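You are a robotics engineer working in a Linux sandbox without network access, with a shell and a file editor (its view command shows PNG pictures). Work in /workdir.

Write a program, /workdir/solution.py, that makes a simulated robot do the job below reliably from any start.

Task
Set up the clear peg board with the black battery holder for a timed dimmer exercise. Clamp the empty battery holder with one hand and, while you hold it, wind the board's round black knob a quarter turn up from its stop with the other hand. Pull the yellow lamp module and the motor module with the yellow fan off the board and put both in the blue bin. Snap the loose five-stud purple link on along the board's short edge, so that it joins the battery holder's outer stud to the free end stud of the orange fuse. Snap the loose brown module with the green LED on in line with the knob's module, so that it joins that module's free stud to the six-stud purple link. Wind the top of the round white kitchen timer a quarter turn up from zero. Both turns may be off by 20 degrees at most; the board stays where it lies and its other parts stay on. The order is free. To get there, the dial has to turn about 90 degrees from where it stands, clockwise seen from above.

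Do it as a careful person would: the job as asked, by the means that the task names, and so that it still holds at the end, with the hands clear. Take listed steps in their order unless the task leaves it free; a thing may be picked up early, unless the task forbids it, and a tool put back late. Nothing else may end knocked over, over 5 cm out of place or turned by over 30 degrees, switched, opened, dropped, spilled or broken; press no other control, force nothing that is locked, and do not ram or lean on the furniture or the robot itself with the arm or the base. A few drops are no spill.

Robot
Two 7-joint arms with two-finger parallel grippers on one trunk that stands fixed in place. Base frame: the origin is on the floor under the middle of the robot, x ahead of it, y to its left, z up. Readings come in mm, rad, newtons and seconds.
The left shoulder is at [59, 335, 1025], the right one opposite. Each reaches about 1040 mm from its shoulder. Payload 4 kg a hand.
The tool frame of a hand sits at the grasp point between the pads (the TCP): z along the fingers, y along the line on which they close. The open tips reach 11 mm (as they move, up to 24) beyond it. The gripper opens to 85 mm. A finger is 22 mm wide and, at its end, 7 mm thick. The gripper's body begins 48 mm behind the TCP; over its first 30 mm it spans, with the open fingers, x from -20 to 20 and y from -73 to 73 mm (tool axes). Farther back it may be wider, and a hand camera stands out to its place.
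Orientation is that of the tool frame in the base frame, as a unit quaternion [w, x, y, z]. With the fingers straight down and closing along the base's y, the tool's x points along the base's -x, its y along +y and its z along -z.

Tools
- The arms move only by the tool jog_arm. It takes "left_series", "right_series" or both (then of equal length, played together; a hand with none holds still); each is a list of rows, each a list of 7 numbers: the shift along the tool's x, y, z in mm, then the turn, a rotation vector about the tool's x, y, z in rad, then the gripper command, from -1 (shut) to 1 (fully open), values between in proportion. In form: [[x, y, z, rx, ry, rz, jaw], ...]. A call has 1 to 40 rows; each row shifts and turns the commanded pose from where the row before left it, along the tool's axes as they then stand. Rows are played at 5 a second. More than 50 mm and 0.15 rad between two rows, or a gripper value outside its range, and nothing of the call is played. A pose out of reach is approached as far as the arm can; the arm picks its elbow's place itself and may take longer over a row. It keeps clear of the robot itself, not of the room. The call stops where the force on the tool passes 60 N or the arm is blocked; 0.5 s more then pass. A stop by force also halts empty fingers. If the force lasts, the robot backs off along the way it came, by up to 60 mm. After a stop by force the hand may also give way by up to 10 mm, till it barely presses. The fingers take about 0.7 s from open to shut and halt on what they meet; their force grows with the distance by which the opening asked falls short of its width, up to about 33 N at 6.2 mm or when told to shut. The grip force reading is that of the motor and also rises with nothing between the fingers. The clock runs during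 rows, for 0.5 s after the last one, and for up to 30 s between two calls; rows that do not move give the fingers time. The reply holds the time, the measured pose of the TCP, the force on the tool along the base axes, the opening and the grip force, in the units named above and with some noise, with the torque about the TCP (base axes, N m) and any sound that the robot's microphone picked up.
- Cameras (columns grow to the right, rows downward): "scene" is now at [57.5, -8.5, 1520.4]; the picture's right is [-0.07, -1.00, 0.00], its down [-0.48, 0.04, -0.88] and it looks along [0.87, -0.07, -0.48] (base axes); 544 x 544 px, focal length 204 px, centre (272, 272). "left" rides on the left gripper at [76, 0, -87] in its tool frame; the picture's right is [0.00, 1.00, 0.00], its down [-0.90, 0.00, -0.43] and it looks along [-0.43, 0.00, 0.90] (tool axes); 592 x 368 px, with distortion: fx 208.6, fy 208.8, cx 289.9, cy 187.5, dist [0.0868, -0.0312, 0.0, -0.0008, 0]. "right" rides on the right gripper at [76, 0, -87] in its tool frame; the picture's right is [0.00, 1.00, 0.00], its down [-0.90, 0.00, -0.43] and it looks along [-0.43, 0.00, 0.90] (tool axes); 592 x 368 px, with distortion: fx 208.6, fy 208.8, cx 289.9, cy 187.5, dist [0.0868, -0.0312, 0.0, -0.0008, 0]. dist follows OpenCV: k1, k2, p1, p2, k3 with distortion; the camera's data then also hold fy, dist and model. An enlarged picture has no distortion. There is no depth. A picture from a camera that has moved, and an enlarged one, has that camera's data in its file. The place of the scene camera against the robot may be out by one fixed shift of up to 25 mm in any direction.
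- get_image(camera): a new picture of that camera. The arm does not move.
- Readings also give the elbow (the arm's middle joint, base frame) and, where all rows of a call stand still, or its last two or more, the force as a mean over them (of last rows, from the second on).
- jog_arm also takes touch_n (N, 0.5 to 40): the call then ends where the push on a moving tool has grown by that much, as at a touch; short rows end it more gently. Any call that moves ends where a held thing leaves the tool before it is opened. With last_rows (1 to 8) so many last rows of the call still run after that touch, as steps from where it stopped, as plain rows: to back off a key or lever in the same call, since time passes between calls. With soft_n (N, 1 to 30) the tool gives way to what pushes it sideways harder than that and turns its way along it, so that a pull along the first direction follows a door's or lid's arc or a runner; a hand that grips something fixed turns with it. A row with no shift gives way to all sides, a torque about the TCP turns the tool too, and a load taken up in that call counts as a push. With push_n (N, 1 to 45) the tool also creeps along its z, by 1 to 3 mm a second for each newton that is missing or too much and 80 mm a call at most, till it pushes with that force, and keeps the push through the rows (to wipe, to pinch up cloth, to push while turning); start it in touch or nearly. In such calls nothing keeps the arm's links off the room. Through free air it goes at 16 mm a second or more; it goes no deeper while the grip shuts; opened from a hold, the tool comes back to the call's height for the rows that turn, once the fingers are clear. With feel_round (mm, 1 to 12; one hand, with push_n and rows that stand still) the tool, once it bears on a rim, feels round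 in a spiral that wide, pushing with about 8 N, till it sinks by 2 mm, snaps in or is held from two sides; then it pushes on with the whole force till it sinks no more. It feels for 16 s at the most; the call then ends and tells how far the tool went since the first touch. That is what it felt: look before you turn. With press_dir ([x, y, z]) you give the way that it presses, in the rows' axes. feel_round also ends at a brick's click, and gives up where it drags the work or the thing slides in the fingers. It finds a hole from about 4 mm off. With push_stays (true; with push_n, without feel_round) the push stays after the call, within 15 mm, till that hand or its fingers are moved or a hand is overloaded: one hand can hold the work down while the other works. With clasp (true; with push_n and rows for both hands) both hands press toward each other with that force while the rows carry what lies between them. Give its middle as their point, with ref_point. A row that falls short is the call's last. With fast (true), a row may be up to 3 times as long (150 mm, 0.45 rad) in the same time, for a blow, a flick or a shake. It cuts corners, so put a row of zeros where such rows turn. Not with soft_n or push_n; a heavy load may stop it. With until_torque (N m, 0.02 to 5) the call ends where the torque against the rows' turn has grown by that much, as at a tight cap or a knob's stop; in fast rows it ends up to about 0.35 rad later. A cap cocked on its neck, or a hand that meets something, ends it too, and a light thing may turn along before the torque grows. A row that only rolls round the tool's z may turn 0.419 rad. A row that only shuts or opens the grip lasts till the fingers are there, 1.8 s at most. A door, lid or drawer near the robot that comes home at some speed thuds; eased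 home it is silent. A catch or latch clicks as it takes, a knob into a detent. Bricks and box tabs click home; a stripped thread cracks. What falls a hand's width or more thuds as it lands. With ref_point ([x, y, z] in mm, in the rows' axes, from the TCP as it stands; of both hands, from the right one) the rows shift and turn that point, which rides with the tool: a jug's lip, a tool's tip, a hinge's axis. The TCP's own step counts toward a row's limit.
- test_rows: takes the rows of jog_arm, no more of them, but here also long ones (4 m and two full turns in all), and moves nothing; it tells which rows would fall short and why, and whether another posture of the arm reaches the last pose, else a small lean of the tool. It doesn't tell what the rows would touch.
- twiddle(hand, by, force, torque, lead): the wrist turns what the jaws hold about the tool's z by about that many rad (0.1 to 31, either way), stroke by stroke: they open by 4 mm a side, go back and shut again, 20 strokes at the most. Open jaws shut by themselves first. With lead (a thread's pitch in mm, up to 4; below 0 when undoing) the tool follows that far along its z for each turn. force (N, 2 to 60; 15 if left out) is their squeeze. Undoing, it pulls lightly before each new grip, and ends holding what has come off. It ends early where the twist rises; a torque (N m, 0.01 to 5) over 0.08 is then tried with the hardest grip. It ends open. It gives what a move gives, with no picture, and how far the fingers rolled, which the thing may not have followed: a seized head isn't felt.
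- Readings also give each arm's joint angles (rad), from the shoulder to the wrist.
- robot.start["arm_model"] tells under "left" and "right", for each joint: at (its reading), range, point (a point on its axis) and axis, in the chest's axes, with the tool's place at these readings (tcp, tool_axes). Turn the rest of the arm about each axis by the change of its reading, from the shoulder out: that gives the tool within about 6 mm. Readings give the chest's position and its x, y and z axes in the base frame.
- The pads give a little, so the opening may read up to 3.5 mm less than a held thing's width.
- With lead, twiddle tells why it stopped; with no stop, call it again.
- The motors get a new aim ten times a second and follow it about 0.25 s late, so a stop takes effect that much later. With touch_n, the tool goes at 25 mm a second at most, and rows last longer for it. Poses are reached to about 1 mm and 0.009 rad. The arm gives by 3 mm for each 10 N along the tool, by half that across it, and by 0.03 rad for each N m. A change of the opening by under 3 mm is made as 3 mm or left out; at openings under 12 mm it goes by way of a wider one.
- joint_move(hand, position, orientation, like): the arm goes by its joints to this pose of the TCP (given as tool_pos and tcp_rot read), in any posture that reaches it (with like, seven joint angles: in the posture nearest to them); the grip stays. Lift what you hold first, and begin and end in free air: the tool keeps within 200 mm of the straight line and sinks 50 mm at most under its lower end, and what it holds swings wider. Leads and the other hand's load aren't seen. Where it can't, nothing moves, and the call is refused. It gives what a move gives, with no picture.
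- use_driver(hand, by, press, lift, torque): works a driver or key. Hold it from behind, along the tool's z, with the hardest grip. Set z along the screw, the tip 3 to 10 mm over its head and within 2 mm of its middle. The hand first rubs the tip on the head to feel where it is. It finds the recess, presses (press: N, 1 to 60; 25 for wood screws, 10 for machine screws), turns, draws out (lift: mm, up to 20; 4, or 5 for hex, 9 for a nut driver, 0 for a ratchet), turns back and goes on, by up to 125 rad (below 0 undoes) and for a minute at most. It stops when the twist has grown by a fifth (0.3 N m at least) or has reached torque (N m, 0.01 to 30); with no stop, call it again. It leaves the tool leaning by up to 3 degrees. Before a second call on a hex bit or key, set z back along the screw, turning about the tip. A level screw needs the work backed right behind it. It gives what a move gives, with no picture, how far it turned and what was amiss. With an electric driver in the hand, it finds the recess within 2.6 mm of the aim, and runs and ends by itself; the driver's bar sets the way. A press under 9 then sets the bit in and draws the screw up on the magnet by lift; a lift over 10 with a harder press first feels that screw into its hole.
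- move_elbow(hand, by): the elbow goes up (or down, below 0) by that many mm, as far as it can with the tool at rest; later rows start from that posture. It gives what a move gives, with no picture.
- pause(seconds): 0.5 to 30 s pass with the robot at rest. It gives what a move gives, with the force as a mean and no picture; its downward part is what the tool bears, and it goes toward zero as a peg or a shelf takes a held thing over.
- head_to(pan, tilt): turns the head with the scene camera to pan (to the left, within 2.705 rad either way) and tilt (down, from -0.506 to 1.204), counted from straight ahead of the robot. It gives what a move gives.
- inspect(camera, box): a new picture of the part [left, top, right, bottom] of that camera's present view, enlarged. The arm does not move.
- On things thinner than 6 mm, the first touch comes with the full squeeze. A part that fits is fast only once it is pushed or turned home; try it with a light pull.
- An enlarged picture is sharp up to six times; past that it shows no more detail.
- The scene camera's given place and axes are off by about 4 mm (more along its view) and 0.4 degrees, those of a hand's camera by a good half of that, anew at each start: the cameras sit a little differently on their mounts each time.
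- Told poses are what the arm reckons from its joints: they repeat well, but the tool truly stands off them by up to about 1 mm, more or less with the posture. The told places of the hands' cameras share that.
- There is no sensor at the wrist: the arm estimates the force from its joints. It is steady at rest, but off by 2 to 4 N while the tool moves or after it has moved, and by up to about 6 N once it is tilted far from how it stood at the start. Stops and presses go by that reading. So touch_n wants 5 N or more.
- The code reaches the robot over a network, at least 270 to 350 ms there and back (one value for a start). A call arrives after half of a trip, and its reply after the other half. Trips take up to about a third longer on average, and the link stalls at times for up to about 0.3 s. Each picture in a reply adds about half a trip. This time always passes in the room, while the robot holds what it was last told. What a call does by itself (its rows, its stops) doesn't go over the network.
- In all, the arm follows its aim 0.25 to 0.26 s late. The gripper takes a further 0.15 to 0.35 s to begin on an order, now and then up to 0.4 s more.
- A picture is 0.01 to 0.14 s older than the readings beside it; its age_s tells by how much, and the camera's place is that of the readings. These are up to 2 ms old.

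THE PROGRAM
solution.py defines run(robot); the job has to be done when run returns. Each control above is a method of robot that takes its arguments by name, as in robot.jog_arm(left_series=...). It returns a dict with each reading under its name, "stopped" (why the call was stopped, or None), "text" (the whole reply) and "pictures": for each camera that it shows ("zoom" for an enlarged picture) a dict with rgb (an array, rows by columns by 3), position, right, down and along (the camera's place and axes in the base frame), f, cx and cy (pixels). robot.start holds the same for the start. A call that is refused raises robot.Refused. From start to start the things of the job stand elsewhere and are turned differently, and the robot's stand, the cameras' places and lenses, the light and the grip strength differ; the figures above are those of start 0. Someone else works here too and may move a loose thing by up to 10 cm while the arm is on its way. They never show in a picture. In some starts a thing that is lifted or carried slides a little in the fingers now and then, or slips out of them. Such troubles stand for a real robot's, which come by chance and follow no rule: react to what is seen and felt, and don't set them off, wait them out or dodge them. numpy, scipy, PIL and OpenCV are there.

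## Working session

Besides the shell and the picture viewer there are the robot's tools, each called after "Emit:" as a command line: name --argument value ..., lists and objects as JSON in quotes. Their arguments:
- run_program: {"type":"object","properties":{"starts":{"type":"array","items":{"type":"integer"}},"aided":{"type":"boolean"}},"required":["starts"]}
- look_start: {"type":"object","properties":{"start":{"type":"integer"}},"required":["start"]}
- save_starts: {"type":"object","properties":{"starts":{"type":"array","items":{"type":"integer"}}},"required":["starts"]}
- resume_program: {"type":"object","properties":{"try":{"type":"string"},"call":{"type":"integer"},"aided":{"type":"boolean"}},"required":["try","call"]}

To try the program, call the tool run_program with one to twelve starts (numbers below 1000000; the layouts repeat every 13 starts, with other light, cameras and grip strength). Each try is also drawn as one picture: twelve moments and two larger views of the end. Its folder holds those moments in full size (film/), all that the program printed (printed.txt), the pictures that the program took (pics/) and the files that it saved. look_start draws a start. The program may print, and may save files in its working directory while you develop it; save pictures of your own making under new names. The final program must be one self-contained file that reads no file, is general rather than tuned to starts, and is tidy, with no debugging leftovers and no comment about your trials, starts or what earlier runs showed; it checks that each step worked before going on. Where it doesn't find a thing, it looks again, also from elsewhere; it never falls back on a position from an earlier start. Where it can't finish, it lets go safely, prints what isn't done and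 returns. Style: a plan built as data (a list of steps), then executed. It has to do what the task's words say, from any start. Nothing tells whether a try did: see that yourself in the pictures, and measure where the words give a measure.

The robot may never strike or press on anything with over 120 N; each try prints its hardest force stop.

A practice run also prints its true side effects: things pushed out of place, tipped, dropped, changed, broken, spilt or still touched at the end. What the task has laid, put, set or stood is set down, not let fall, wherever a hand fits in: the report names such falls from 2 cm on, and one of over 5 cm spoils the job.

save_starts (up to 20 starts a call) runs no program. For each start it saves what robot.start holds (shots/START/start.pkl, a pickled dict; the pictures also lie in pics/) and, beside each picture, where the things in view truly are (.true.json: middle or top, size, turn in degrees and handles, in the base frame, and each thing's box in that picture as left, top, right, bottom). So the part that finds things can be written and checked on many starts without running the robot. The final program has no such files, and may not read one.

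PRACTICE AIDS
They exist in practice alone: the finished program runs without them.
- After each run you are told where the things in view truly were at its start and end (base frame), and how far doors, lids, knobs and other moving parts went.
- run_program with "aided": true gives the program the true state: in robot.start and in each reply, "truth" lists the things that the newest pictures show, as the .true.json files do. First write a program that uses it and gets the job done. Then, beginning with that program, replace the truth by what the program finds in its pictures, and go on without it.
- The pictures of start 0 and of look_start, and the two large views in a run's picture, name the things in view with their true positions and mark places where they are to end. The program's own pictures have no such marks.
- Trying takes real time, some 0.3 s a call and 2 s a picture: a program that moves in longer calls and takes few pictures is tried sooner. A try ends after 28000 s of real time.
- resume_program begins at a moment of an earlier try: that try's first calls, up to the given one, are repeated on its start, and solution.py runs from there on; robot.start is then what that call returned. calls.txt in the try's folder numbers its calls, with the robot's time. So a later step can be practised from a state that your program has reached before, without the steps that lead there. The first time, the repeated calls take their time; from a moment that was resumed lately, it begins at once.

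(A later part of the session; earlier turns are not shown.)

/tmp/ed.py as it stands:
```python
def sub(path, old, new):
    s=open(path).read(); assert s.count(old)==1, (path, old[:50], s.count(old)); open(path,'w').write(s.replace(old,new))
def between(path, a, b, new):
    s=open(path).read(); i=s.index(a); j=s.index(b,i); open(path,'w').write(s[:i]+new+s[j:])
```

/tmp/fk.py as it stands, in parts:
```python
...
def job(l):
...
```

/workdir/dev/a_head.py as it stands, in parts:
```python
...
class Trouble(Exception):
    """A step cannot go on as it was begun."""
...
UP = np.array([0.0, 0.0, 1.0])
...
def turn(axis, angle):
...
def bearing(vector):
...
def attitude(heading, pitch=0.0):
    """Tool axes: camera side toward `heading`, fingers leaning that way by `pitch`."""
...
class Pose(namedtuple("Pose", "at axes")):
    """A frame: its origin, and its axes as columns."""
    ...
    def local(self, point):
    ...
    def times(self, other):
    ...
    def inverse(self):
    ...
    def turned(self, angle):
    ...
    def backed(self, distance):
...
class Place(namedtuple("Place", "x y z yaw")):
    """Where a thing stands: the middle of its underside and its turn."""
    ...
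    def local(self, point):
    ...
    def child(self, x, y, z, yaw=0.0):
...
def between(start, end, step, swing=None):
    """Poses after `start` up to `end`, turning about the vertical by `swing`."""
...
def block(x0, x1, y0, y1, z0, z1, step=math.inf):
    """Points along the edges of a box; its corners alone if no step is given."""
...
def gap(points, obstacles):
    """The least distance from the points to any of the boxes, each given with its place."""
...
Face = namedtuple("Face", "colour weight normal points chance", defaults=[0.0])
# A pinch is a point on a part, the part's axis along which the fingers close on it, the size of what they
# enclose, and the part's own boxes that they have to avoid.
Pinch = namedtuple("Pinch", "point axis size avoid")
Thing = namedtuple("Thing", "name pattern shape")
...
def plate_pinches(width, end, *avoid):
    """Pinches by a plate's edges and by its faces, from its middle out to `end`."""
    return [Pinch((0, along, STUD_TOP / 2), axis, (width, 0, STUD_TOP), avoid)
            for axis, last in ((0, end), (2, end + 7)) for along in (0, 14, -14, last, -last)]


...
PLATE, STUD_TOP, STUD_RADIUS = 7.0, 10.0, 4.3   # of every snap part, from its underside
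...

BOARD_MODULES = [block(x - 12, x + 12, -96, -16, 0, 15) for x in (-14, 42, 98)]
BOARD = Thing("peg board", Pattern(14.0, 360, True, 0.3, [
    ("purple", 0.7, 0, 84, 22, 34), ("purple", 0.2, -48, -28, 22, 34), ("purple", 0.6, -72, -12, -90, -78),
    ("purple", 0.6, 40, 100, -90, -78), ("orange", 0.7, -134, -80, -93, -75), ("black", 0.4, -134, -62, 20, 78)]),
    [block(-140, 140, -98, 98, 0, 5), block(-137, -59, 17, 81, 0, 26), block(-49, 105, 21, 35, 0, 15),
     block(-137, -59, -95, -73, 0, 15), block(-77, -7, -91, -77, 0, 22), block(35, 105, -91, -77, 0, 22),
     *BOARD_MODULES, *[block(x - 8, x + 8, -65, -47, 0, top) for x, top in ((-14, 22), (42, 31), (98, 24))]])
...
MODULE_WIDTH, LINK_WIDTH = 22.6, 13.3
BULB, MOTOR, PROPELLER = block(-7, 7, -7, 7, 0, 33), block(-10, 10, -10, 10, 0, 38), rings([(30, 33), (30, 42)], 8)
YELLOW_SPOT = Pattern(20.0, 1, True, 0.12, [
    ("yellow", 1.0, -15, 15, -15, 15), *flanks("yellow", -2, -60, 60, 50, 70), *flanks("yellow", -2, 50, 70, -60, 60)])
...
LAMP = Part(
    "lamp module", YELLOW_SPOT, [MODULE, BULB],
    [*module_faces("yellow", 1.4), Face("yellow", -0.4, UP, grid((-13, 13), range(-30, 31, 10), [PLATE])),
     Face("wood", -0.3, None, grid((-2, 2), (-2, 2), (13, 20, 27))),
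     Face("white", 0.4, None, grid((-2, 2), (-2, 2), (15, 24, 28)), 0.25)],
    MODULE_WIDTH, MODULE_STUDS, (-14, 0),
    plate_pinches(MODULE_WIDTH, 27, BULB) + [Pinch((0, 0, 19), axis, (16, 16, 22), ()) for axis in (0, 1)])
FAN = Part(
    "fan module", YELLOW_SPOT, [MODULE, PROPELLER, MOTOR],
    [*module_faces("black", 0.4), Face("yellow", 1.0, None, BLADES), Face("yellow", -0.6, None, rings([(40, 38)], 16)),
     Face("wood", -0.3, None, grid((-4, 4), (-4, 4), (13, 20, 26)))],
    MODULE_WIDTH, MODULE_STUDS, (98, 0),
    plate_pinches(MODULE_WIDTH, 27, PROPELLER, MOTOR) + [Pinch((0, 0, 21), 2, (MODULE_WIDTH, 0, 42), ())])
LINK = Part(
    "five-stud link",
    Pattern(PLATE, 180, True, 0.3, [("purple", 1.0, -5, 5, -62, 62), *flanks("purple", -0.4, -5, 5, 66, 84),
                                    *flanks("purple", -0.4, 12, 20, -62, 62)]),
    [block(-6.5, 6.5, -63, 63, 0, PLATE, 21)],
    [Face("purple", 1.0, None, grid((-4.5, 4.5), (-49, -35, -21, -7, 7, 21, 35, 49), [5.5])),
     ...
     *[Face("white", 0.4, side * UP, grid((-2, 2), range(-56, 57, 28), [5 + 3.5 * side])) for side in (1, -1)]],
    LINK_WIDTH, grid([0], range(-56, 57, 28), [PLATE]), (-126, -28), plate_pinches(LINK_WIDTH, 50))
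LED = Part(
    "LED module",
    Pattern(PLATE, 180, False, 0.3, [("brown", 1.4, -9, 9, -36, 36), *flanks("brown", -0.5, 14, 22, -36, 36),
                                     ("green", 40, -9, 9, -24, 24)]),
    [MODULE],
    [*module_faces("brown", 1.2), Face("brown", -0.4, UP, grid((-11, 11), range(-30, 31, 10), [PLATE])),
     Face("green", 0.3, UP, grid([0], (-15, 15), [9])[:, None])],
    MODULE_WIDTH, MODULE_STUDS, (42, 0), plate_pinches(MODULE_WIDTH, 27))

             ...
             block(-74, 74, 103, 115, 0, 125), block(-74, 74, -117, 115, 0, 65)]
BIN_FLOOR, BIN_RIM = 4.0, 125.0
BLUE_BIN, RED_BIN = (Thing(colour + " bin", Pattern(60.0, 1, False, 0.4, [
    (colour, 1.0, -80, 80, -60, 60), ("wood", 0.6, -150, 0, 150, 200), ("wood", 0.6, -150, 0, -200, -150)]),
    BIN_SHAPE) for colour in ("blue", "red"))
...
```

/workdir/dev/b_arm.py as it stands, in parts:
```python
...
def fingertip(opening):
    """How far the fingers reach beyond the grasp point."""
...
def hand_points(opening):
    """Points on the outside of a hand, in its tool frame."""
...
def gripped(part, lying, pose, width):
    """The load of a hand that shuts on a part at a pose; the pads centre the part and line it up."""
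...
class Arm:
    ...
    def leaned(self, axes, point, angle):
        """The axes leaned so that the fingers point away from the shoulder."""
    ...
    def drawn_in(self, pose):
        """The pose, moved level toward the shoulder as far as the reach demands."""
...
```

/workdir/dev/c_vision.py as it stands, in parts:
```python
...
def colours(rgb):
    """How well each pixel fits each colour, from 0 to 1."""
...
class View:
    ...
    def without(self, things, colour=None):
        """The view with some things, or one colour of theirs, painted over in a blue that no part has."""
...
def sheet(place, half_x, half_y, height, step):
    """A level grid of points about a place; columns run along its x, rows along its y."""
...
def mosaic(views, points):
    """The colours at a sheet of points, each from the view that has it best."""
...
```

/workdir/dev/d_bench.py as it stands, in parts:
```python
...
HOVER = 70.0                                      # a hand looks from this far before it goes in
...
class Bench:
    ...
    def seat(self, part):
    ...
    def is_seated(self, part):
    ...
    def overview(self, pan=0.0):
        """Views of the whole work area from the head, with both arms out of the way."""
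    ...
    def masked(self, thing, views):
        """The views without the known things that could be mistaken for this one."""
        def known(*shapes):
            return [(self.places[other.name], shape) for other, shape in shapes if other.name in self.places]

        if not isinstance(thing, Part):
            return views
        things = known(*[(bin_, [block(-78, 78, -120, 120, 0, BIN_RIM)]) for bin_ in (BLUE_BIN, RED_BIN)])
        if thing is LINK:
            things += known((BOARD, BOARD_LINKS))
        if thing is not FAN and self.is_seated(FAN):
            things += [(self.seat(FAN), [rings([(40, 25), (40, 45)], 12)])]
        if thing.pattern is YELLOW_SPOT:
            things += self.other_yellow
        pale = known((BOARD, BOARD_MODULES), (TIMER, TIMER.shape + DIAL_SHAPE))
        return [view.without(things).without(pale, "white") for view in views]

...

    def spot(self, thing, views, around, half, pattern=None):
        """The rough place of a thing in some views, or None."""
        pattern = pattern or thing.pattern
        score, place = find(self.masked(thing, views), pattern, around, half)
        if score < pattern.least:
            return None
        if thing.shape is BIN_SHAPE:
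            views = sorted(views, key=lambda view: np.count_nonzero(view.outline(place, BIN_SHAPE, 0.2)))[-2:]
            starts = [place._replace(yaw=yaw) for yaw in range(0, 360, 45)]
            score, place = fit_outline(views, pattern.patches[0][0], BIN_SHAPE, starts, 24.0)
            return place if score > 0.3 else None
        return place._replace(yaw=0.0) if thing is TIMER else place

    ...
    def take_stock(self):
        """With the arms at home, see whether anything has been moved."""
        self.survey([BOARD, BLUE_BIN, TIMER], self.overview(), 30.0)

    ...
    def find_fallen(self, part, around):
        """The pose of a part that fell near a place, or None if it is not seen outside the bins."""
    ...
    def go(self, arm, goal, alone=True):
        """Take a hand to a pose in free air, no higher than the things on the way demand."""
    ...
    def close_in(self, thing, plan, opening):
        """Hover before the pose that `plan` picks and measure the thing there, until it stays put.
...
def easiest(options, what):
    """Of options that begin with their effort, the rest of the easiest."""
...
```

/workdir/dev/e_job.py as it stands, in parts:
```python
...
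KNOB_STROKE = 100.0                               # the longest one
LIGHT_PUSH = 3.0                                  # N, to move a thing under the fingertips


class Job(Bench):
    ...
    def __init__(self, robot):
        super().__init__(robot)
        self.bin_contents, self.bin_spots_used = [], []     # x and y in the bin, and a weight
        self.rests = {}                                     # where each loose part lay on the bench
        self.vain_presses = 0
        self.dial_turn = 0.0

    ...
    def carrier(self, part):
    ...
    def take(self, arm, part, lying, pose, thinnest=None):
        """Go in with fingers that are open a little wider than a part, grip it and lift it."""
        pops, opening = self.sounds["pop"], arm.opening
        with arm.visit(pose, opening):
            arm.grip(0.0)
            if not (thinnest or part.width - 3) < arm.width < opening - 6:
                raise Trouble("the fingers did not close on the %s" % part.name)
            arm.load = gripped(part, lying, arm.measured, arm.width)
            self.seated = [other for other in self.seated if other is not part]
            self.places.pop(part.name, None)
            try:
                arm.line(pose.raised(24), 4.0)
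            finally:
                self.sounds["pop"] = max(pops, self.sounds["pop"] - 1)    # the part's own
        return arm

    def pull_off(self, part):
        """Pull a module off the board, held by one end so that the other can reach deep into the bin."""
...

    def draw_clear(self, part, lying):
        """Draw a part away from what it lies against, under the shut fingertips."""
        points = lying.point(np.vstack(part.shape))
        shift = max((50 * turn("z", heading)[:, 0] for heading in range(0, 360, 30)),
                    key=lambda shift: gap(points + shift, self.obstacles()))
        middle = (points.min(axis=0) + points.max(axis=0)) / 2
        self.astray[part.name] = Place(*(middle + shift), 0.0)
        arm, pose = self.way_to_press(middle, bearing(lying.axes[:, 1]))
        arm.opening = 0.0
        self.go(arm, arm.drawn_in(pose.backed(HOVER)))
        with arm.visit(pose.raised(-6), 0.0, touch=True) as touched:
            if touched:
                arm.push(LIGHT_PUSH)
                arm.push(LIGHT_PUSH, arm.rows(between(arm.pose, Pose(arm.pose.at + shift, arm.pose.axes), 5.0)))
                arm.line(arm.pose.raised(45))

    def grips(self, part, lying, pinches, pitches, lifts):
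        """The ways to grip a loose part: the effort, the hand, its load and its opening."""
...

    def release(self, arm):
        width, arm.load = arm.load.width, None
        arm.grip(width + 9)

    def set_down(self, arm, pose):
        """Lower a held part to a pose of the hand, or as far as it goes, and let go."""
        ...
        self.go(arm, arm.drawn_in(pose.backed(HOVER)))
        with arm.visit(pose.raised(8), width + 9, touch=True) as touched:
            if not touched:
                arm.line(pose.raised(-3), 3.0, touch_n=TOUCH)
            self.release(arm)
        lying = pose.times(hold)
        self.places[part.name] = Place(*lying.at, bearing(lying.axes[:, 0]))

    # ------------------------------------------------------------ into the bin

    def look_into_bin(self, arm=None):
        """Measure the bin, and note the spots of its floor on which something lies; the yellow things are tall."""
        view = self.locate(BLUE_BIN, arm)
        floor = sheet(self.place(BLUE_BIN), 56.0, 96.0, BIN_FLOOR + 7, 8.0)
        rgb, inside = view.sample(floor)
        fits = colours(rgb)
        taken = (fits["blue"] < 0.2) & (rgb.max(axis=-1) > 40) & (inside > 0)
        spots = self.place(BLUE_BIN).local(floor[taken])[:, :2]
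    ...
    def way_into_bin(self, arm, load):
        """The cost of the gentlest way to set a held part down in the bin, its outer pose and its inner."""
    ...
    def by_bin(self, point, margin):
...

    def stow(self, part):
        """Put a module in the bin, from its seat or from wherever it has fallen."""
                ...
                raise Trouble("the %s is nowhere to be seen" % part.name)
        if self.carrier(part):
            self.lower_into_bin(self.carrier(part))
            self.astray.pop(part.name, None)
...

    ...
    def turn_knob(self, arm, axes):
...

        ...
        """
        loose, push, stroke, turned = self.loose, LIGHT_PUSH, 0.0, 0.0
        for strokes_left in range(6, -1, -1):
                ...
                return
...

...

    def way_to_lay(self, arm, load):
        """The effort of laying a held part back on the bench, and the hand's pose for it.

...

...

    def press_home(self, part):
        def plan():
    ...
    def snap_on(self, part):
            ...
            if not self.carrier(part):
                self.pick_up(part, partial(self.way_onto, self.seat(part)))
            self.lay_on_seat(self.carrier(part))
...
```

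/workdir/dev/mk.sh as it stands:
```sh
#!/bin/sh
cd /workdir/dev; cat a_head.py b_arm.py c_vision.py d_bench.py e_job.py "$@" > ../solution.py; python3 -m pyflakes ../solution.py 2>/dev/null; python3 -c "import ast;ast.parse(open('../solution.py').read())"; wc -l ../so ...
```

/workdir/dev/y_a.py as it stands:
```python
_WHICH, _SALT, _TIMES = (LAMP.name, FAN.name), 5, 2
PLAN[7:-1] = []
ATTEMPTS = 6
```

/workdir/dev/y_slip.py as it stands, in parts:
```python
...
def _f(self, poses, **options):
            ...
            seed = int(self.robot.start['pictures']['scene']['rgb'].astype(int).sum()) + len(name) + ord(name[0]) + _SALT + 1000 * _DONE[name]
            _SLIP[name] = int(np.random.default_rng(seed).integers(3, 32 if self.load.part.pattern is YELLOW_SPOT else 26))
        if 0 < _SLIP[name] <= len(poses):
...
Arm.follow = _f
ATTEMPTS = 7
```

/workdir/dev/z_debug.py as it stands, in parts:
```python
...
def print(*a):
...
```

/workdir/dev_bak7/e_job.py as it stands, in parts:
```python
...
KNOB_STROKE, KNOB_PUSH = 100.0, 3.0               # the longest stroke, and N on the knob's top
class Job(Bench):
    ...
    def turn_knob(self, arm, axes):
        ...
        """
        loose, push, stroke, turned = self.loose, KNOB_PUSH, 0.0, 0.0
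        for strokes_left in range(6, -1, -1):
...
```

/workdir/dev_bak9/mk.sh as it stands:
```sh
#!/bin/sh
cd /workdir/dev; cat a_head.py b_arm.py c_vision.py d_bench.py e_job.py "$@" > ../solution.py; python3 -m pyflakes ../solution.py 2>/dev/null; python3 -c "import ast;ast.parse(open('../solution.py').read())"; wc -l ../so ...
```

```bash
cd /workdir/dev && cat > /tmp/e8.py <<'EOF'
exec(open('/tmp/ed.py').read())
A,D,E='a_head.py','d_bench.py','e_job.py'
sub(A,'''# A pinch is a point on a part, the part's axis along which the fingers close on it, the size of what they
# enclose, and the part's own boxes that they have to avoid.
Pinch = namedtuple("Pinch", "point axis size avoid")''','''# A pinch is a point on a part, the part's axis along which the fingers close on it, the size of what they
# enclose, how unsure that hold is, and the part's own boxes that the fingers have to avoid.
Pinch = namedtuple("Pinch", "point axis size risk avoid", defaults=[()])''')
sub(A,'''    return [Pinch((0, along, STUD_TOP / 2), axis, (width, 0, STUD_TOP), avoid)
            for axis, last in ((0, end), (2, end + 7)) for along in (0, 14, -14, last, -last)]
''','''    return [Pinch((0, along, STUD_TOP / 2), axis, (width, 0, STUD_TOP), abs(along), avoid)
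            for axis, last in ((0, end), (2, end + 7)) for along in (0, 14, -14, last, -last)]


def stud_pinches(width):
    """Pinches for a plate that lies close by the board, over whose edge one finger has to pass."""
    return [Pinch((0, along, STUD_TOP), 0, (width, 0, STUD_TOP), 150) for along in (28, -28)]
''')
sub(A,'''[Pinch((0, 0, 19), axis, (16, 16, 22), ()) for axis in (0, 1)])''','''[Pinch((0, 0, 19), axis, (16, 16, 22), 14) for axis in (0, 1)])''')
sub(A,'''    plate_pinches(MODULE_WIDTH, 27, PROPELLER, MOTOR) + [Pinch((0, 0, 21), 2, (MODULE_WIDTH, 0, 42), ())])''',
'''    [*plate_pinches(MODULE_WIDTH, 27, PROPELLER, MOTOR), Pinch((0, 0, 21), 2, (MODULE_WIDTH, 0, 42), 16),
     *[Pinch((0, 0, 35), axis, (62, 62, 20), 150) for axis in (0, 1)]])''')
sub(A,'''(-126, -28), plate_pinches(LINK_WIDTH, 50))''','''(-126, -28),
    plate_pinches(LINK_WIDTH, 50) + stud_pinches(LINK_WIDTH))''')
sub(A,'''(42, 0), plate_pinches(MODULE_WIDTH, 27))''','''(42, 0), plate_pinches(MODULE_WIDTH, 27) + stud_pinches(MODULE_WIDTH))''')
sub(A,'''BOARD_MODULES = [block(x - 12, x + 12, -96, -16, 0, 15) for x in (-14, 42, 98)]''','''BOARD_MODULES = [block(x - 12, x + 12, -96, -16, 0, 11) for x in (-14, 42, 98)]''')
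sub(A,'''block(-49, 105, 21, 35, 0, 15),
     block(-137, -59, -95, -73, 0, 15), block(-77, -7, -91, -77, 0, 22), block(35, 105, -91, -77, 0, 22),''','''block(-49, 105, 21, 35, 0, 11),
     block(-137, -59, -95, -73, 0, 13), block(-77, -7, -91, -77, 0, 20), block(35, 105, -91, -77, 0, 20),''')
sub(A,'''BIN_FLOOR, BIN_RIM = 4.0, 125.0
''','''BIN_FLOOR, BIN_RIM = 4.0, 125.0
BIN_MOUTH = np.vstack([block(-78, 78, -120, 120, BIN_RIM, BIN_RIM), block(-78, 78, -120, -120, 60, 60)])
''')
sub(D,'''        things = known(*[(bin_, [block(-78, 78, -120, 120, 0, BIN_RIM)]) for bin_ in (BLUE_BIN, RED_BIN)])
''','''        things = known((BLUE_BIN, [BIN_MOUTH]), (RED_BIN, [block(-78, 78, -120, 120, 0, BIN_RIM)]))
''')
sub(D,'self.overview(), 30.0)','self.overview(), 12.0)')
sub(D,'''    def spot(self, thing, views, around''','''    def bare_spots(self, near):
        """For each arm, a place of the bench with nothing on it, close to a point and to the robot's middle."""
        flat = [(self.places[thing.name], thing.shape) for thing in (BOARD, LINK, LED) if thing.name in self.places]
        points = sheet(self.area.child(-110, 0, 0), 170.0, 560.0, 0.0, 5.0)
        rgb, seen = mosaic([view.without(flat) for view in self.overview()], points)
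        wood = cv2.medianBlur(np.uint8(colours(rgb)["wood"] * seen > 0.3), 3)
        room = 5.0 * cv2.distanceTransform(np.pad(wood, 1), cv2.DIST_L2, 5)[1:-1, 1:-1].ravel()
        points = points.reshape(-1, 3)
        cost = np.linalg.norm(points - near, axis=1) + np.abs(points[:, 1]) + 8 * np.maximum(85 - room, 0)
        reaches = [np.linalg.norm(points - arm.shoulder, axis=1) for arm in self.arms]
        return {arm: Place(*points[np.argmin(cost + 8 * np.maximum(reach - 650, 0))], 0.0)
                for arm, reach in zip(self.arms, reaches)}

    def spot(self, thing, views, around''')
sub(E,'''        self.rests = {}                                     # where each loose part lay on the bench
''','''        self.moved_clear = set()
''')
sub(E,'''LIGHT_PUSH = 3.0                                  # N, to move a thing under the fingertips
''','''KNOB_PUSH = 3.0                                   # N, at first
GENTLE = 50.0                                     # the highest cost of a way into the bin that ends in no fall
''')
sub(E,'self.loose, LIGHT_PUSH,','self.loose, KNOB_PUSH,')
between(E,'    def draw_clear(self','    def release(self','''    def grips(self, part, lying, pinches, pitches):
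        """The ways to grip a loose part: the effort, the hand, its load and its opening."""
        for arm, (point, axis, size, risk, avoid) in itertools.product(self.arms, pinches):
            if abs(lying.axes[2, axis]) > 0.72:
                continue
            heading = bearing(lying.axes[:, axis])
            width, _, depth = np.abs(turn("z", heading).T @ lying.axes) @ size
            points = np.vstack([hand_points(width + 12), hand_points(width)])
            obstacles = self.obstacles() + [(lying, box) for box in avoid]
            tip = lying.point(point) - UP * 0.3 * depth
            tip[2] = max(tip[2], arm.level + 2)
            for end, pitch in itertools.product((90, -90), pitches):
                options = []
                for lean, lift in itertools.product((0, 4, 8, 12), [0] + [up for up in (3, 6) if 2 * up + 9 < depth]):
                    axes = arm.leaned(attitude(heading + end, pitch), tip, lean)
                    pose = Pose(tip + UP * (lift + 0.15 * math.hypot(lean, pitch)), axes).backed(fingertip(width))
                    options.append((self.effort(arm, pose, points, obstacles) + 2 * lean + 10 * lift, pose))
                effort, pose = min(options, key=first)
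                if effort < math.inf:
                    yield effort + 1.5 * abs(pitch) + risk, arm, gripped(part, lying, pose, size[axis]), width + 12

    def easiest_grip(self, part, lying, then, pinches=None, pitches=(0, 20, -20, 38, -38, 52)):
        """The least effort of a grip, and its hand, pose and opening; `then` tells the effort of going on."""
        best = (math.inf,)
        for effort, arm, load, opening in sorted(self.grips(part, lying, pinches or part.pinches, pitches), key=first):
            if effort < best[0]:
                best = min(best, (effort + then(arm, load)[0], arm, load.taken, opening), key=first)
        return best

    def pick_fallen(self, part, lying, grip):
        arm, pose, opening = easiest([grip], part.name)
        arm.opening = opening
        self.go(arm, arm.drawn_in(pose.backed(HOVER)))
        return self.take(arm, part, lying, pose, 3.0)

''')
sub(E,'''    # ------------------------------------------------------------ into the bin
''','''    def way_to_lay(self, spots, arm, load):
        """The effort of laying a held part on a bare spot, pointing at the robot, and the hand's pose for it.

        A part that is held wrong side up is stood on one end, leaning so that it tips onto its underside.
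        Failing that, it is laid down as it was found.
        """
        shape, points, obstacles = np.vstack(load.part.shape), hand_points(load.width + 9), self.obstacles()
        stances = [(abs(tilt), turn("x", tilt)) for tilt in (0, 40, -40, 50, -50, 60, -60, 70, -70)]
        options = []
        for yaw, (risk, axes) in itertools.product(range(0, 360, 30), stances + [(250, load.taken.axes @ load.hold.axes)]):
            lying = Pose(spots[arm].point([0, 0, -(shape @ axes[2]).min()]), axes).turned(yaw)
            pose = lying.times(load.hold.inverse())
            options.append((self.effort(arm, pose, points, obstacles) + risk + 60 * abs(lying.axes[1, 1]), pose))
        return min(options, key=first)

    def move_clear(self, part, lying=None):
        """Lay a part on a bare spot of the bench; unless it is held, take it in whatever grip can be had."""
        arm = self.carrier(part)
        way = partial(self.way_to_lay, self.bare_spots(arm.load.taken.at if arm else lying.at))
        arm = arm or self.pick_fallen(part, lying, self.easiest_grip(part, lying, way))
        self.set_down(arm, *easiest([way(arm, arm.load)], "bench"))
        self.astray[part.name] = self.places.pop(part.name)
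        self.moved_clear.add(part.name)

    # ------------------------------------------------------------ into the bin
''')
between(E,'    def stow(self','        if self.carrier(part):\n            self.lower','''    def retrieve(self, part):
        """Pick up a module that fell outside the bin, in a grip with which it can be set down in the bin."""
        def gently(arm, load):
            cost = self.way_into_bin(arm, load)[0]
            return [cost if cost < GENTLE or part.name in self.moved_clear else math.inf]

        lost = self.astray.get(part.name, self.place(BLUE_BIN))
        lying = self.find_fallen(part, lost)
        if not lying and not self.by_bin(lost, 80):
            raise Trouble("the %s is nowhere to be seen" % part.name)
        if lying and not self.by_bin(lying.at, 0):
            grip = self.easiest_grip(part, lying, gently)
            if math.isinf(grip[0]):
                self.move_clear(part, lying)
                raise Trouble("the %s lay awkwardly and was moved clear" % part.name)
            self.pick_fallen(part, lying, grip)

    def stow(self, part):
        """Put a module in the bin, from its seat or from wherever it has fallen."""
        if self.is_seated(part):
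            self.look_into_bin()
            self.pull_off(part)
        elif not self.carrier(part):
            self.retrieve(part)
''')
between(E,'    def way_to_lay(self, arm, load)','    def press_home(self','''    def grip_for_seat(self, part, place):
        """The easiest grip near the middle of a part that lies flat."""
        pinches = [pinch for pinch in part.pinches if pinch.risk < 20]
        return self.easiest_grip(part, place.pose, partial(self.way_onto, self.seat(part)), pinches, (0, 15, -15))

    def pick_up(self, part):
        arm, pose = self.close_in(
            part, lambda: easiest([self.grip_for_seat(part, self.place(part))], part.name)[:2], part.width + 12)
        self.take(arm, part, self.place(part).pose, pose)

    def lay_flat(self, part):
        """Bring a part that has gone astray to lie free on the bench, top side up."""
        if self.carrier(part):
            self.move_clear(part)
        for _ in range(5):
            lying = self.find_fallen(part, self.astray[part.name])
            if not lying:
                raise Trouble("the %s is nowhere to be seen" % part.name)
            place = Place(*lying.at[:2], self.area.z, bearing(lying.axes[:, 0]))
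            free = gap(place.point(part.shape[0]), self.obstacles()) > 3
            if lying.axes[2, 2] > 0.9 and free and self.grip_for_seat(part, place)[0] < math.inf:
                self.places[part.name] = place
                del self.astray[part.name]
                return
            self.move_clear(part, lying)
        raise Trouble("the %s does not come to lie top side up" % part.name)

''')
sub(E,'self.pick_up(part, partial(self.way_onto, self.seat(part)))','self.pick_up(part)')
sub(E,'ATTEMPTS = 6','ATTEMPTS = 7')
EOF
python3 /tmp/e8.py && sed -i 's/^ATTEMPTS = 6//' y_a.py && ./mk.sh && cat > /tmp/q53.py <<'EOF'
exec(open('/tmp/fk.py').read())
def P(at,*turns):
    R=np.eye(3)
    for a,b in turns: R=R@turn(a,b)
    return Pose(np.array(at,float),R)
cases=[(2005,FAN,P([379.8,218,899.8],('z',-77))),(2007,FAN,P([497.8,232.8,912.3],('z',-100))),(2007,FAN,P([505.1,222.2,912],('z',-87))),(2004,FAN,P([434.2,-28.3,913.3],('z',13))),
 (2008,FAN,P([814,-65,911],('z',16),('y',-77))),(2002,FAN,P([642.2,95.9,917.1],('z',-83),('y',-84))),(2004,LAMP,P([727.8,-138.5,912.4],('z',-11),('y',-104))),(2008,LAMP,P([753.7,35.9,903.5],('z',-53),('y',9))),
 (0,LINK,P([639-98-8,70,899.5],('z',0))),(0,LED,P([639-98-12,70,899.5],('z',0)))]
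for l,part,lying in cases:
    j=job(l); j.seated=[FAN] if part is LAMP else []; t=time.time()
    def gently(arm,load):
        c=j.way_into_bin(arm,load)[0]; return [c if c<GENTLE else math.inf]
    spots={a:Place(560,y,899.5,0) for a,y in zip(j.arms,(400,-300))}
    for name,then in (('bin',gently),('lay',partial(j.way_to_lay,spots))):
        if name=='bin' and part.pattern is not YELLOW_SPOT: continue
        g=j.easiest_grip(part,lying,then)
        print(l,part.name,name,round(min(g[0],999)),g[1:] and (g[1].name,lying.local(g[2].point([0,0,fingertip(g[3]-12)])),round(math.degrees(math.acos(-g[2].axes[2,2]))),round(g[3])),'%.1fs'%(time.time()-t))
        if g[0]<999: break
EOF
python3 /tmp/q53.py
```

```text
1807 ../solution.py
2005 fan module bin 220 ('left', array([ 0.,  0., 32.]), 20, 74) 32.4s
2007 fan module bin 171 ('right', array([ -0. , -27. ,   7.7]), 38, 35) 7.5s
2007 fan module bin 139 ('left', array([ -0. , -27. ,   7.7]), 38, 35) 8.4s
2004 fan module bin 134 ('right', array([-0. , 27. ,  7.7]), 38, 35) 9.3s
2008 fan module bin 999 () 11.0s
2008 fan module lay 248 ('right', array([-11.4,   0. ,  32.4]), 38, 74) 13.5s
2002 fan module bin 178 ('left', array([  1.6, -34. ,   5.2]), 38, 24) 28.4s
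2004 lamp module bin 75 ('right', array([-3.1, -0. , 19.8]), 24, 28) 13.6s
2008 lamp module bin 999 () 14.7s
2008 lamp module lay 63 ('right', array([ 0.7, -0. , 14.8]), 20, 31) 16.8s
0 five-stud link lay 275 ('left', array([  0., -28.,  13.]), 45, 25) 2.4s
0 LED module lay 267 ('left', array([  0. , -28. ,  12.8]), 43, 35) 3.4s
```

```bash
cd /workdir/dev && echo "ATTEMPTS = 5" >> y_a.py && cat y_a.py && ./mk.sh y_slip.py y_a.py z_debug.py
```

```text
_WHICH, _SALT, _TIMES = (LAMP.name, FAN.name), 5, 2
PLAN[7:-1] = []

ATTEMPTS = 5
1904 ../solution.py
```

Emit:
run_program --starts '[2005,2007,2008,2004]' --aided true

```text
start 2005: the program ran to its end; ended at 499 s after 188 calls; force stops 0; side effects: lamp module was let fall 3 cm into its place; picture: runs/070_start2005/film.png
truly, at the start (base frame, mm): battery holder middle [430.0, -23.0, 915.0], turned 102.0 degrees; dimmer knob middle [503.0, 136.0, 924.0], turned to 0.0 degrees (shut 0.0, open 270.0); lamp module middle [460.0, 69.0, 928.0], turned 102.0 degrees; spares bin middle [860.0, -49.0, 962.0], turned -66.0 degrees; fan motor middle [436.0, 179.0, 929.0], turned 102.0 degrees; practice board middle [457.0, 83.0, 904.0], turned 102.0 degrees; dial middle [685.0, -288.0, 948.0], turned to 0.0 degrees (shut 0.0, open 355.0); fan middle [436.0, 179.0, 950.0], turned to -0.0 degrees (shut 0.0, open 360.0); six-stud link middle [424.0, 105.0, 910.0], turned 102.0 degrees; fan key middle [491.0, 191.0, 920.0], slid to -0.0 (shut 0.0, open 3.0); push key module middle [491.0, 191.0, 911.0], turned 102.0 degrees; dimmer module middle [503.0, 136.0, 911.0], turned 102.0 degrees; medium link middle [524.0, 169.0, 917.0], turned 102.0 degrees; green led module middle [504.0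, -200.0, 906.0], turned 0.0 degrees; lamp switch module middle [515.0, 81.0, 910.0], turned 102.0 degrees; medium link middle [548.0, 60.0, 917.0], turned 102.0 degrees
truly, at the end (base frame, mm): battery holder middle [430.0, -26.0, 915.0], turned 102.0 degrees; dimmer knob middle [503.0, 133.0, 924.0], turned to 0.0 degrees (shut 0.0, open 270.0); lamp module middle [814.0, -94.0, 920.0], turned 97.0 degrees; spares bin middle [860.0, -49.0, 962.0], turned -66.0 degrees; fan motor middle [835.0, -66.0, 920.0], turned -85.0 degrees; practice board middle [457.0, 80.0, 904.0], turned 102.0 degrees; dial middle [685.0, -288.0, 948.0], turned to 0.0 degrees (shut 0.0, open 355.0); magnifying glass middle [448.0, 630.0, 909.0], turned -80.0 degrees; battery middle [554.0, -442.0, 911.0], turned -4.0 degrees; battery middle [570.0, -404.0, 911.0], turned 2.0 degrees; battery tray middle [562.0, -385.0, 910.0], turned 0.0 degrees; battery middle [569.0, -366.0, 911.0], turned 2.0 degrees; microfibre cloth middle [504.0, -666.0, 903.0], its own corners [[333.0, -502.0, 903.0], [342.0, -826.0, 904.0], [665.0, -823.0, 903.0], [656.0, -500.0, 905.0]], 100% lying open; battery middle [560.0, -328.0, 911.0], turned 0.0 degrees; fan key middle [491.0, 188.0, 920.0], slid to -0.0 (shut 0.0, open 3.0); push key module middle [491.0, 188.0, 911.0], turned 102.0 degrees
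truly, parts that move: dimmer knob turns from 0 (shut) to 270 (open) degrees: 0 at the start, 0 to 0 on the way, 0 at the end; dial turns from 0 (shut) to 355 (open) degrees: 0 at the start, 0 to 0 on the way, 0 at the end; fan turns from 0 (shut) to 360 (open) degrees: -0 at the start, -402.2 to -0 on the way, -402.2 at the end; fan key slides from 0 (shut) to 3 (open) mm: -0 at the start, -0 to -0 on the way, -0 at the end; lamp switch slides from 0 (shut) to 6 (open) mm: 0 at the start, 0 to 0 on the way, 0 at the end; front bay spring slides from 0 (shut) to 3 (open) mm: -0 at the start, -0 to -0 on the way, -0 at the end; back bay spring slides from 0 (shut) to 3 (open) mm: -0 at the start, -0 to -0 on the way, -0 at the end
148 the lamp module slipped out of the fingers
296 the fan module slipped out of the fingers
390 the fan module slipped out of the fingers
496 All steps are done.
sounds P@141 P@290

start 2007: the program ran to its end; ended at 397 s after 155 calls; force stops 0; side effects: none; picture: runs/070_start2007/film.png
truly, at the start (base frame, mm): battery holder middle [404.0, 57.0, 915.0], turned 78.0 degrees; dimmer knob middle [536.0, 172.0, 924.0], turned to 0.0 degrees (shut 0.0, open 270.0); lamp module middle [469.0, 129.0, 928.0], turned 78.0 degrees; spares bin middle [817.0, 171.0, 962.0], turned 70.0 degrees; fan motor middle [493.0, 239.0, 929.0], turned 78.0 degrees; practice board middle [472.0, 143.0, 904.0], turned 78.0 degrees; dial middle [856.0, -119.0, 948.0], turned to 0.0 degrees (shut 0.0, open 355.0); fan middle [493.0, 239.0, 950.0], turned to -0.0 degrees (shut 0.0, open 360.0); six-stud link middle [451.0, 176.0, 910.0], turned 78.0 degrees; green led module middle [513.0, -200.0, 906.0], turned 0.0 degrees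; fan key middle [547.0, 227.0, 920.0], slid to -0.0 (shut 0.0, open 3.0); fuse module middle [533.0, 29.0, 910.0], turned 78.0 degrees; dimmer module middle [536.0, 172.0, 911.0], turned 78.0 degrees; lamp switch module middle [524.0, 117.0, 910.0], turned 78.0 degrees; push key module middle [547.0, 227.0, 911.0], turned 78.0 degrees; medium link middle [569.0, 194.0, 917.0], turned 78.0 degrees
truly, at the end (base frame, mm): battery holder middle [407.0, 58.0, 915.0], turned 76.0 degrees; dimmer knob middle [542.0, 168.0, 924.0], turned to 0.0 degrees (shut 0.0, open 270.0); lamp module middle [814.0, 195.0, 920.0], turned 120.0 degrees; spares bin middle [817.0, 171.0, 962.0], turned 70.0 degrees; fan motor middle [783.0, 186.0, 924.0], turned 36.0 degrees; practice board middle [477.0, 141.0, 904.0], turned 76.0 degrees; dial middle [856.0, -119.0, 948.0], turned to 0.0 degrees (shut 0.0, open 355.0); magnifying glass middle [448.0, 630.0, 909.0], turned -80.0 degrees; battery middle [563.0, -442.0, 911.0], turned -4.0 degrees; battery middle [579.0, -404.0, 911.0], turned 2.0 degrees; microfibre cloth middle [504.0, -666.0, 903.0], its own corners [[333.0, -502.0, 903.0], [342.0, -826.0, 904.0], [665.0, -823.0, 903.0], [656.0, -500.0, 905.0]], 100% lying open; battery tray middle [571.0, -385.0, 910.0], turned 0.0 degrees; battery middle [578.0, -366.0, 911.0], turned 2.0 degrees; battery middle [569.0, -328.0, 911.0], turned 0.0 degrees; six-stud link middle [457.0, 175.0, 910.0], turned 76.0 degrees; green led module middle [513.0, -200.0, 906.0], turned 0.0 degrees
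truly, parts that move: dimmer knob turns from 0 (shut) to 270 (open) degrees: 0 at the start, 0 to 0 on the way, 0 at the end; dial turns from 0 (shut) to 355 (open) degrees: 0 at the start, 0 to 0 on the way, 0 at the end; fan turns from 0 (shut) to 360 (open) degrees: -0 at the start, -11.7 to 19.5 on the way, 19.5 at the end; fan key slides from 0 (shut) to 3 (open) mm: -0 at the start, -0 to -0 on the way, -0 at the end; lamp switch slides from 0 (shut) to 6 (open) mm: 0 at the start, 0 to 0 on the way, 0 at the end; front bay spring slides from 0 (shut) to 3 (open) mm: -0 at the start, -0 to -0 on the way, -0 at the end
210 the fan module slipped out of the fingers
291 the fan module slipped out of the fingers
394 All steps are done.
sounds P@139 P@200

start 2008: the program ran to its end; ended at 638 s after 233 calls; force stops 0; side effects: lamp module was let fall 3 cm into its place; picture: runs/070_start2008/film.png
truly, at the start (base frame, mm): battery holder middle [706.0, 118.0, 915.0], turned -90.0 degrees; dimmer knob middle [601.0, -22.0, 924.0], turned to 0.0 degrees (shut 0.0, open 270.0); lamp module middle [657.0, 34.0, 928.0], turned -90.0 degrees; spares bin middle [894.0, -32.0, 962.0], turned -169.0 degrees; fan motor middle [657.0, -78.0, 929.0], turned -90.0 degrees; practice board middle [657.0, 20.0, 904.0], turned -90.0 degrees; dial middle [851.0, -308.0, 948.0], turned to 0.0 degrees (shut 0.0, open 355.0); magnifying glass middle [498.0, 630.0, 909.0], turned -80.0 degrees; green led module middle [557.0, -200.0, 906.0], turned 0.0 degrees; medium link middle [573.0, -50.0, 917.0], turned -90.0 degrees; fan key middle [601.0, -78.0, 920.0], slid to -0.0 (shut 0.0, open 3.0); push key module middle [601.0, -78.0, 911.0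], turned -90.0 degrees; fan middle [657.0, -78.0, 950.0], turned to -0.0 degrees (shut 0.0, open 360.0); dimmer module middle [601.0, -22.0, 911.0], turned -90.0 degrees; battery middle [613.0, -328.0, 911.0], turned 0.0 degrees; medium link middle [573.0, 62.0, 917.0], turned -90.0 degrees
truly, at the end (base frame, mm): battery holder middle [705.0, 121.0, 915.0], turned -90.0 degrees; dimmer knob middle [600.0, -19.0, 924.0], turned to 0.0 degrees (shut 0.0, open 270.0); lamp module middle [920.0, 23.0, 920.0], turned -125.0 degrees; spares bin middle [894.0, -32.0, 962.0], turned -169.0 degrees; fan motor middle [924.0, -36.0, 918.0], turned 100.0 degrees; practice board middle [656.0, 23.0, 904.0], turned -90.0 degrees; dial middle [851.0, -308.0, 948.0], turned to 0.0 degrees (shut 0.0, open 355.0); magnifying glass middle [498.0, 630.0, 909.0], turned -80.0 degrees; battery middle [607.0, -442.0, 911.0], turned -4.0 degrees; microfibre cloth middle [554.0, -666.0, 903.0], its own corners [[383.0, -502.0, 903.0], [392.0, -826.0, 904.0], [715.0, -823.0, 903.0], [706.0, -500.0, 905.0]], 100% lying open; battery middle [623.0, -404.0, 911.0], turned 2.0 degrees; battery tray middle [615.0, -385.0, 910.0], turned 0.0 degrees; battery middle [622.0, -366.0, 911.0], turned 2.0 degrees; battery middle [613.0, -328.0, 911.0], turned 0.0 degrees
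truly, parts that move: dimmer knob turns from 0 (shut) to 270 (open) degrees: 0 at the start, 0 to 0 on the way, 0 at the end; dial turns from 0 (shut) to 355 (open) degrees: 0 at the start, 0 to 0 on the way, 0 at the end; fan key slides from 0 (shut) to 3 (open) mm: -0 at the start, -0 to -0 on the way, -0 at the end; fan turns from 0 (shut) to 360 (open) degrees: -0 at the start, -107.6 to 151.4 on the way, 151.4 at the end; lamp switch slides from 0 (shut) to 6 (open) mm: 0 at the start, 0 to 0 on the way, -0 at the end; front bay spring slides from 0 (shut) to 3 (open) mm: -0 at the start, -0 to -0 on the way, -0 at the end; back bay spring slides from 0 (shut) to 3 (open) mm: -0 at the start, -0 to -0 on the way, -0 at the end
163 the lamp module slipped out of the fingers
262 the lamp module slipped out of the fingers
425 the fan module slipped out of the fingers
523 the fan module slipped out of the fingers
634 All steps are done.
sounds P@150 thud@160 S@250 P@252 P@410 thud@422

start 2004: the program ran to its end; ended at 598 s after 237 calls; force stops 0; side effects: lamp module was let fall 3 cm into its place; picture: runs/070_start2004/film.png
truly, at the start (base frame, mm): battery holder middle [636.0, -31.0, 915.0], turned -168.0 degrees; dimmer knob middle [477.0, 41.0, 924.0], turned to 0.0 degrees (shut 0.0, open 270.0); lamp module middle [544.0, -2.0, 928.0], turned -168.0 degrees; spares bin middle [864.0, -118.0, 962.0], turned 72.0 degrees; fan motor middle [434.0, -26.0, 929.0], turned -168.0 degrees; practice board middle [530.0, -5.0, 904.0], turned -168.0 degrees; dial middle [573.0, -218.0, 948.0], turned to 0.0 degrees (shut 0.0, open 355.0); medium link middle [444.0, 62.0, 917.0], turned -168.0 degrees; fan middle [434.0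, -26.0, 950.0], turned to -0.0 degrees (shut 0.0, open 360.0); fan key middle [422.0, 29.0, 920.0], slid to -0.0 (shut 0.0, open 3.0); push key module middle [422.0, 29.0, 911.0], turned -168.0 degrees; green led module middle [478.0, -200.0, 906.0], turned 0.0 degrees; dimmer module middle [477.0, 41.0, 911.0], turned -168.0 degrees; medium link middle [553.0, 86.0, 917.0], turned -168.0 degrees; lamp switch module middle [532.0, 53.0, 910.0], turned -168.0 degrees; six-stud link middle [509.0, -38.0, 910.0], turned -168.0 degrees
truly, at the end (base frame, mm): battery holder middle [637.0, -32.0, 915.0], turned -167.0 degrees; dimmer knob middle [477.0, 40.0, 924.0], turned to 0.0 degrees (shut 0.0, open 270.0); lamp module middle [861.0, -96.0, 921.0], turned 112.0 degrees; spares bin middle [864.0, -118.0, 962.0], turned 72.0 degrees; fan motor middle [939.0, -121.0, 918.0], turned 75.0 degrees; practice board middle [530.0, -6.0, 904.0], turned -167.0 degrees; dial middle [573.0, -218.0, 948.0], turned to 0.0 degrees (shut 0.0, open 355.0); battery middle [528.0, -442.0, 911.0], turned -4.0 degrees; magnifying glass middle [498.0, 630.0, 909.0], turned -80.0 degrees; battery middle [544.0, -404.0, 911.0], turned 2.0 degrees; battery tray middle [536.0, -385.0, 910.0], turned 0.0 degrees; battery middle [543.0, -366.0, 911.0], turned 2.0 degrees; battery middle [534.0, -328.0, 911.0], turned 0.0 degrees; microfibre cloth middle [554.0, -666.0, 903.0], its own corners [[383.0, -502.0, 903.0], [392.0, -826.0, 904.0], [715.0, -823.0, 903.0], [706.0, -500.0, 905.0]], 100% lying open; green led module middle [478.0, -200.0, 906.0], turned 0.0 degrees
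truly, parts that move: dimmer knob turns from 0 (shut) to 270 (open) degrees: 0 at the start, 0 to 0 on the way, 0 at the end; dial turns from 0 (shut) to 355 (open) degrees: 0 at the start, 0 to 0 on the way, 0 at the end; fan turns from 0 (shut) to 360 (open) degrees: -0 at the start, -148.6 to 8.3 on the way, -148.6 at the end; fan key slides from 0 (shut) to 3 (open) mm: -0 at the start, -0 to -0 on the way, -0 at the end; lamp switch slides from 0 (shut) to 6 (open) mm: 0 at the start, 0 to 0 on the way, 0 at the end; front bay spring slides from 0 (shut) to 3 (open) mm: -0 at the start, -0 to -0 on the way, -0 at the end; back bay spring slides from 0 (shut) to 3 (open) mm: -0 at the start, -0 to -0 on the way, -0 at the end
152 the lamp module slipped out of the fingers
260 the lamp module slipped out of the fingers
404 the fan module slipped out of the fingers
487 the fan module slipped out of the fingers
595 All steps are done.
sounds P@139 thud@149 P@394
```

```bash
cd /workdir/runs; stat -c '%y %n' 070*/printed.txt 069*/printed.txt 064*/printed.txt 064_start3003/solution.py 069*/solution.py 070*/solution.py| cut -c12-19,36- ; for s in 2005 2008; do echo "=== $s"; grep -v "WAY_INTO\|SURVEY" 070_start$s/log.txt | sed -n '/put the lamp/,$p' | grep "FIT_POSE\|INJECT\|PRINT\|g=[23][0-9]" | grep -v "w=0.0" | awk '!/jog/ || !seen[$0 ~ /jog/ ? substr($0, index($0,"w="),6) : NR]++' | cut -c1-190; done; grep -c inspect 069*/calls.txt
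```

```text
23:54:19 070_start2004/printed.txt
23:52:21 070_start2005/printed.txt
23:49:14 070_start2007/printed.txt
23:59:11 070_start2008/printed.txt
23:21:28 069_start4001/printed.txt
19:40:34 064_start3003/printed.txt
19:39:48 064_start3004/printed.txt
19:43:23 064_start3005/printed.txt
19:42:20 064_start3006/printed.txt
19:40:51 064_start3007/printed.txt
19:41:15 064_start3008/printed.txt
19:46:23 064_start3009/printed.txt
19:45:08 064_start3010/printed.txt
19:50:21 064_start3011/printed.txt
19:41:16 064_start3012/printed.txt
19:41:31 064_start3013/printed.txt
19:42:17 064_start3014/printed.txt
19:29:26 064_start3003/solution.py
23:10:19 069_start4001/solution.py
23:35:59 070_start2004/solution.py
23:35:58 070_start2005/solution.py
23:35:59 070_start2007/solution.py
23:35:59 070_start2008/solution.py
=== 2005
 55 139.2   jog r n=2  p=[424.3  60.5 939.1] F=[ 0.  -0.8 -0.6] w=22.4 g=39 q7=1.78 sw=0.37  
 56 140.6 INJECT lamp module at [459.4  67.7 923.9]
 61 148.4 PRINT put the lamp module in the blue bin: the lamp module slipped out of the fingers
 82 180.9 FIT_POSE (4, 0.67, array([439.2,  61. , 899.8,  -3. ]), array([459.5,  66.4, 911.8]), 2, -78, ([459.0, 68.0, 928.0], 103.0, 0))
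 88 227.2   jog l n=6  p=[ 611.2  -15.3 1016.3] F=[ 1.  -0.2 -0.4] w=12.5 g=39 q7=-0.78 sw=0.10  
112 291.5 INJECT fan module at [405.6 169.5 952.1]
115 295.7 PRINT put the fan module in the blue bin: the fan module slipped out of the fingers
136 328.1 FIT_POSE (4, 0.91, array([363.7, 205.3, 899.8,  -4.5]), array([388.7, 178.8, 915.9]), 84, 108, ([384.0, 196.0, 917.0], 108.0, 84))
141 377.1   jog r n=2  p=[354.  172.  933.3] F=[-1.3 -1.8 -0.9] w=9.9 g=39 q7=2.09 sw=0.49  
144 385.5 INJECT fan module at [567.8  92.5 986.2]
147 389.5 PRINT put the fan module in the blue bin: the fan module slipped out of the fingers
168 419.8 FIT_POSE (4, 0.87, array([589.4, 104.6, 899.8,   4.5]), array([587.5,  62.6, 910.6]), 77, 63, ([596.0, 78.0, 914.0], -119.0, 77))
188 496.2 PRINT All steps are done.
=== 2008
 63 158.4 INJECT lamp module at [ 741.3   59.  1025.7]
 66 162.9 PRINT put the lamp module in the blue bin: the lamp module slipped out of the fingers
 86 195.9 FIT_POSE (4, 1.02, array([700.9,  25.1, 899.7,  -3. ]), array([724.3,  42. , 904.7]), 3, 138, ([722.0, 42.0, 921.0], -42.0, 3))
 99 257.1 INJECT lamp module at [506.1  20.7 967.6]
102 261.5 PRINT put the lamp module in the blue bin: the lamp module slipped out of the fingers
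122 292.5 FIT_POSE (4, 0.83, array([475.1,  15.9, 899.7,  -3. ]), array([505.9,  22.4, 900.6]), 2, -90, ([503.0, 22.0, 916.0], -89.0, 0))
154 420.4 INJECT fan module at [ 797.2   17.  1071.6]
157 424.9 PRINT put the fan module in the blue bin: the fan module slipped out of the fingers
177 456.8 FIT_POSE (4, 1.08, array([736.5,   2.6, 899.7,  -3. ]), array([774.5,   4.8, 909.7]), 73, 175, ([755.0, 6.0, 915.0], -6.0, 70))
190 517.9 INJECT fan module at [647.8 -60.5 964.7]
193 522.7 PRINT put the fan module in the blue bin: the fan module slipped out of the fingers
213 554.3 FIT_POSE (4, 0.82, array([604.2, -47.6, 899.7,   4.5]), array([629.3, -72.3, 922.6]), 84, 130, ([615.0, -63.0, 925.0], -30.0, 83))
233 634.5 PRINT All steps are done.
71
```

```bash
cd /workdir/dev && python3 - <<'EOF'
exec(open('/tmp/ed.py').read())
sub('e_job.py','''                self.sounds["pop"] = max(pops, self.sounds["pop"] - 1)    # the part's own
''','''                self.sounds["pop"] = max(pops, self.sounds["pop"] - 1)    # the part's own sounds do not count
                self.sounds["snap"] = min(self.sounds["snap"], self.sounds["pop"])
''')
open('y_a.py','w').write("_WHICH, _SALT, _TIMES = (LAMP.name, FAN.name, LINK.name, LED.name), 9, 1\nATTEMPTS = 5\n")
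sub('y_slip.py',"integers(3, 32 if self.load.part.pattern is YELLOW_SPOT else 26)","integers(3, 26 if self.load.part.pattern is YELLOW_SPOT else 24)")
EOF
./mk.sh y_slip.py y_a.py z_debug.py
```

```text
1903 ../solution.py
```

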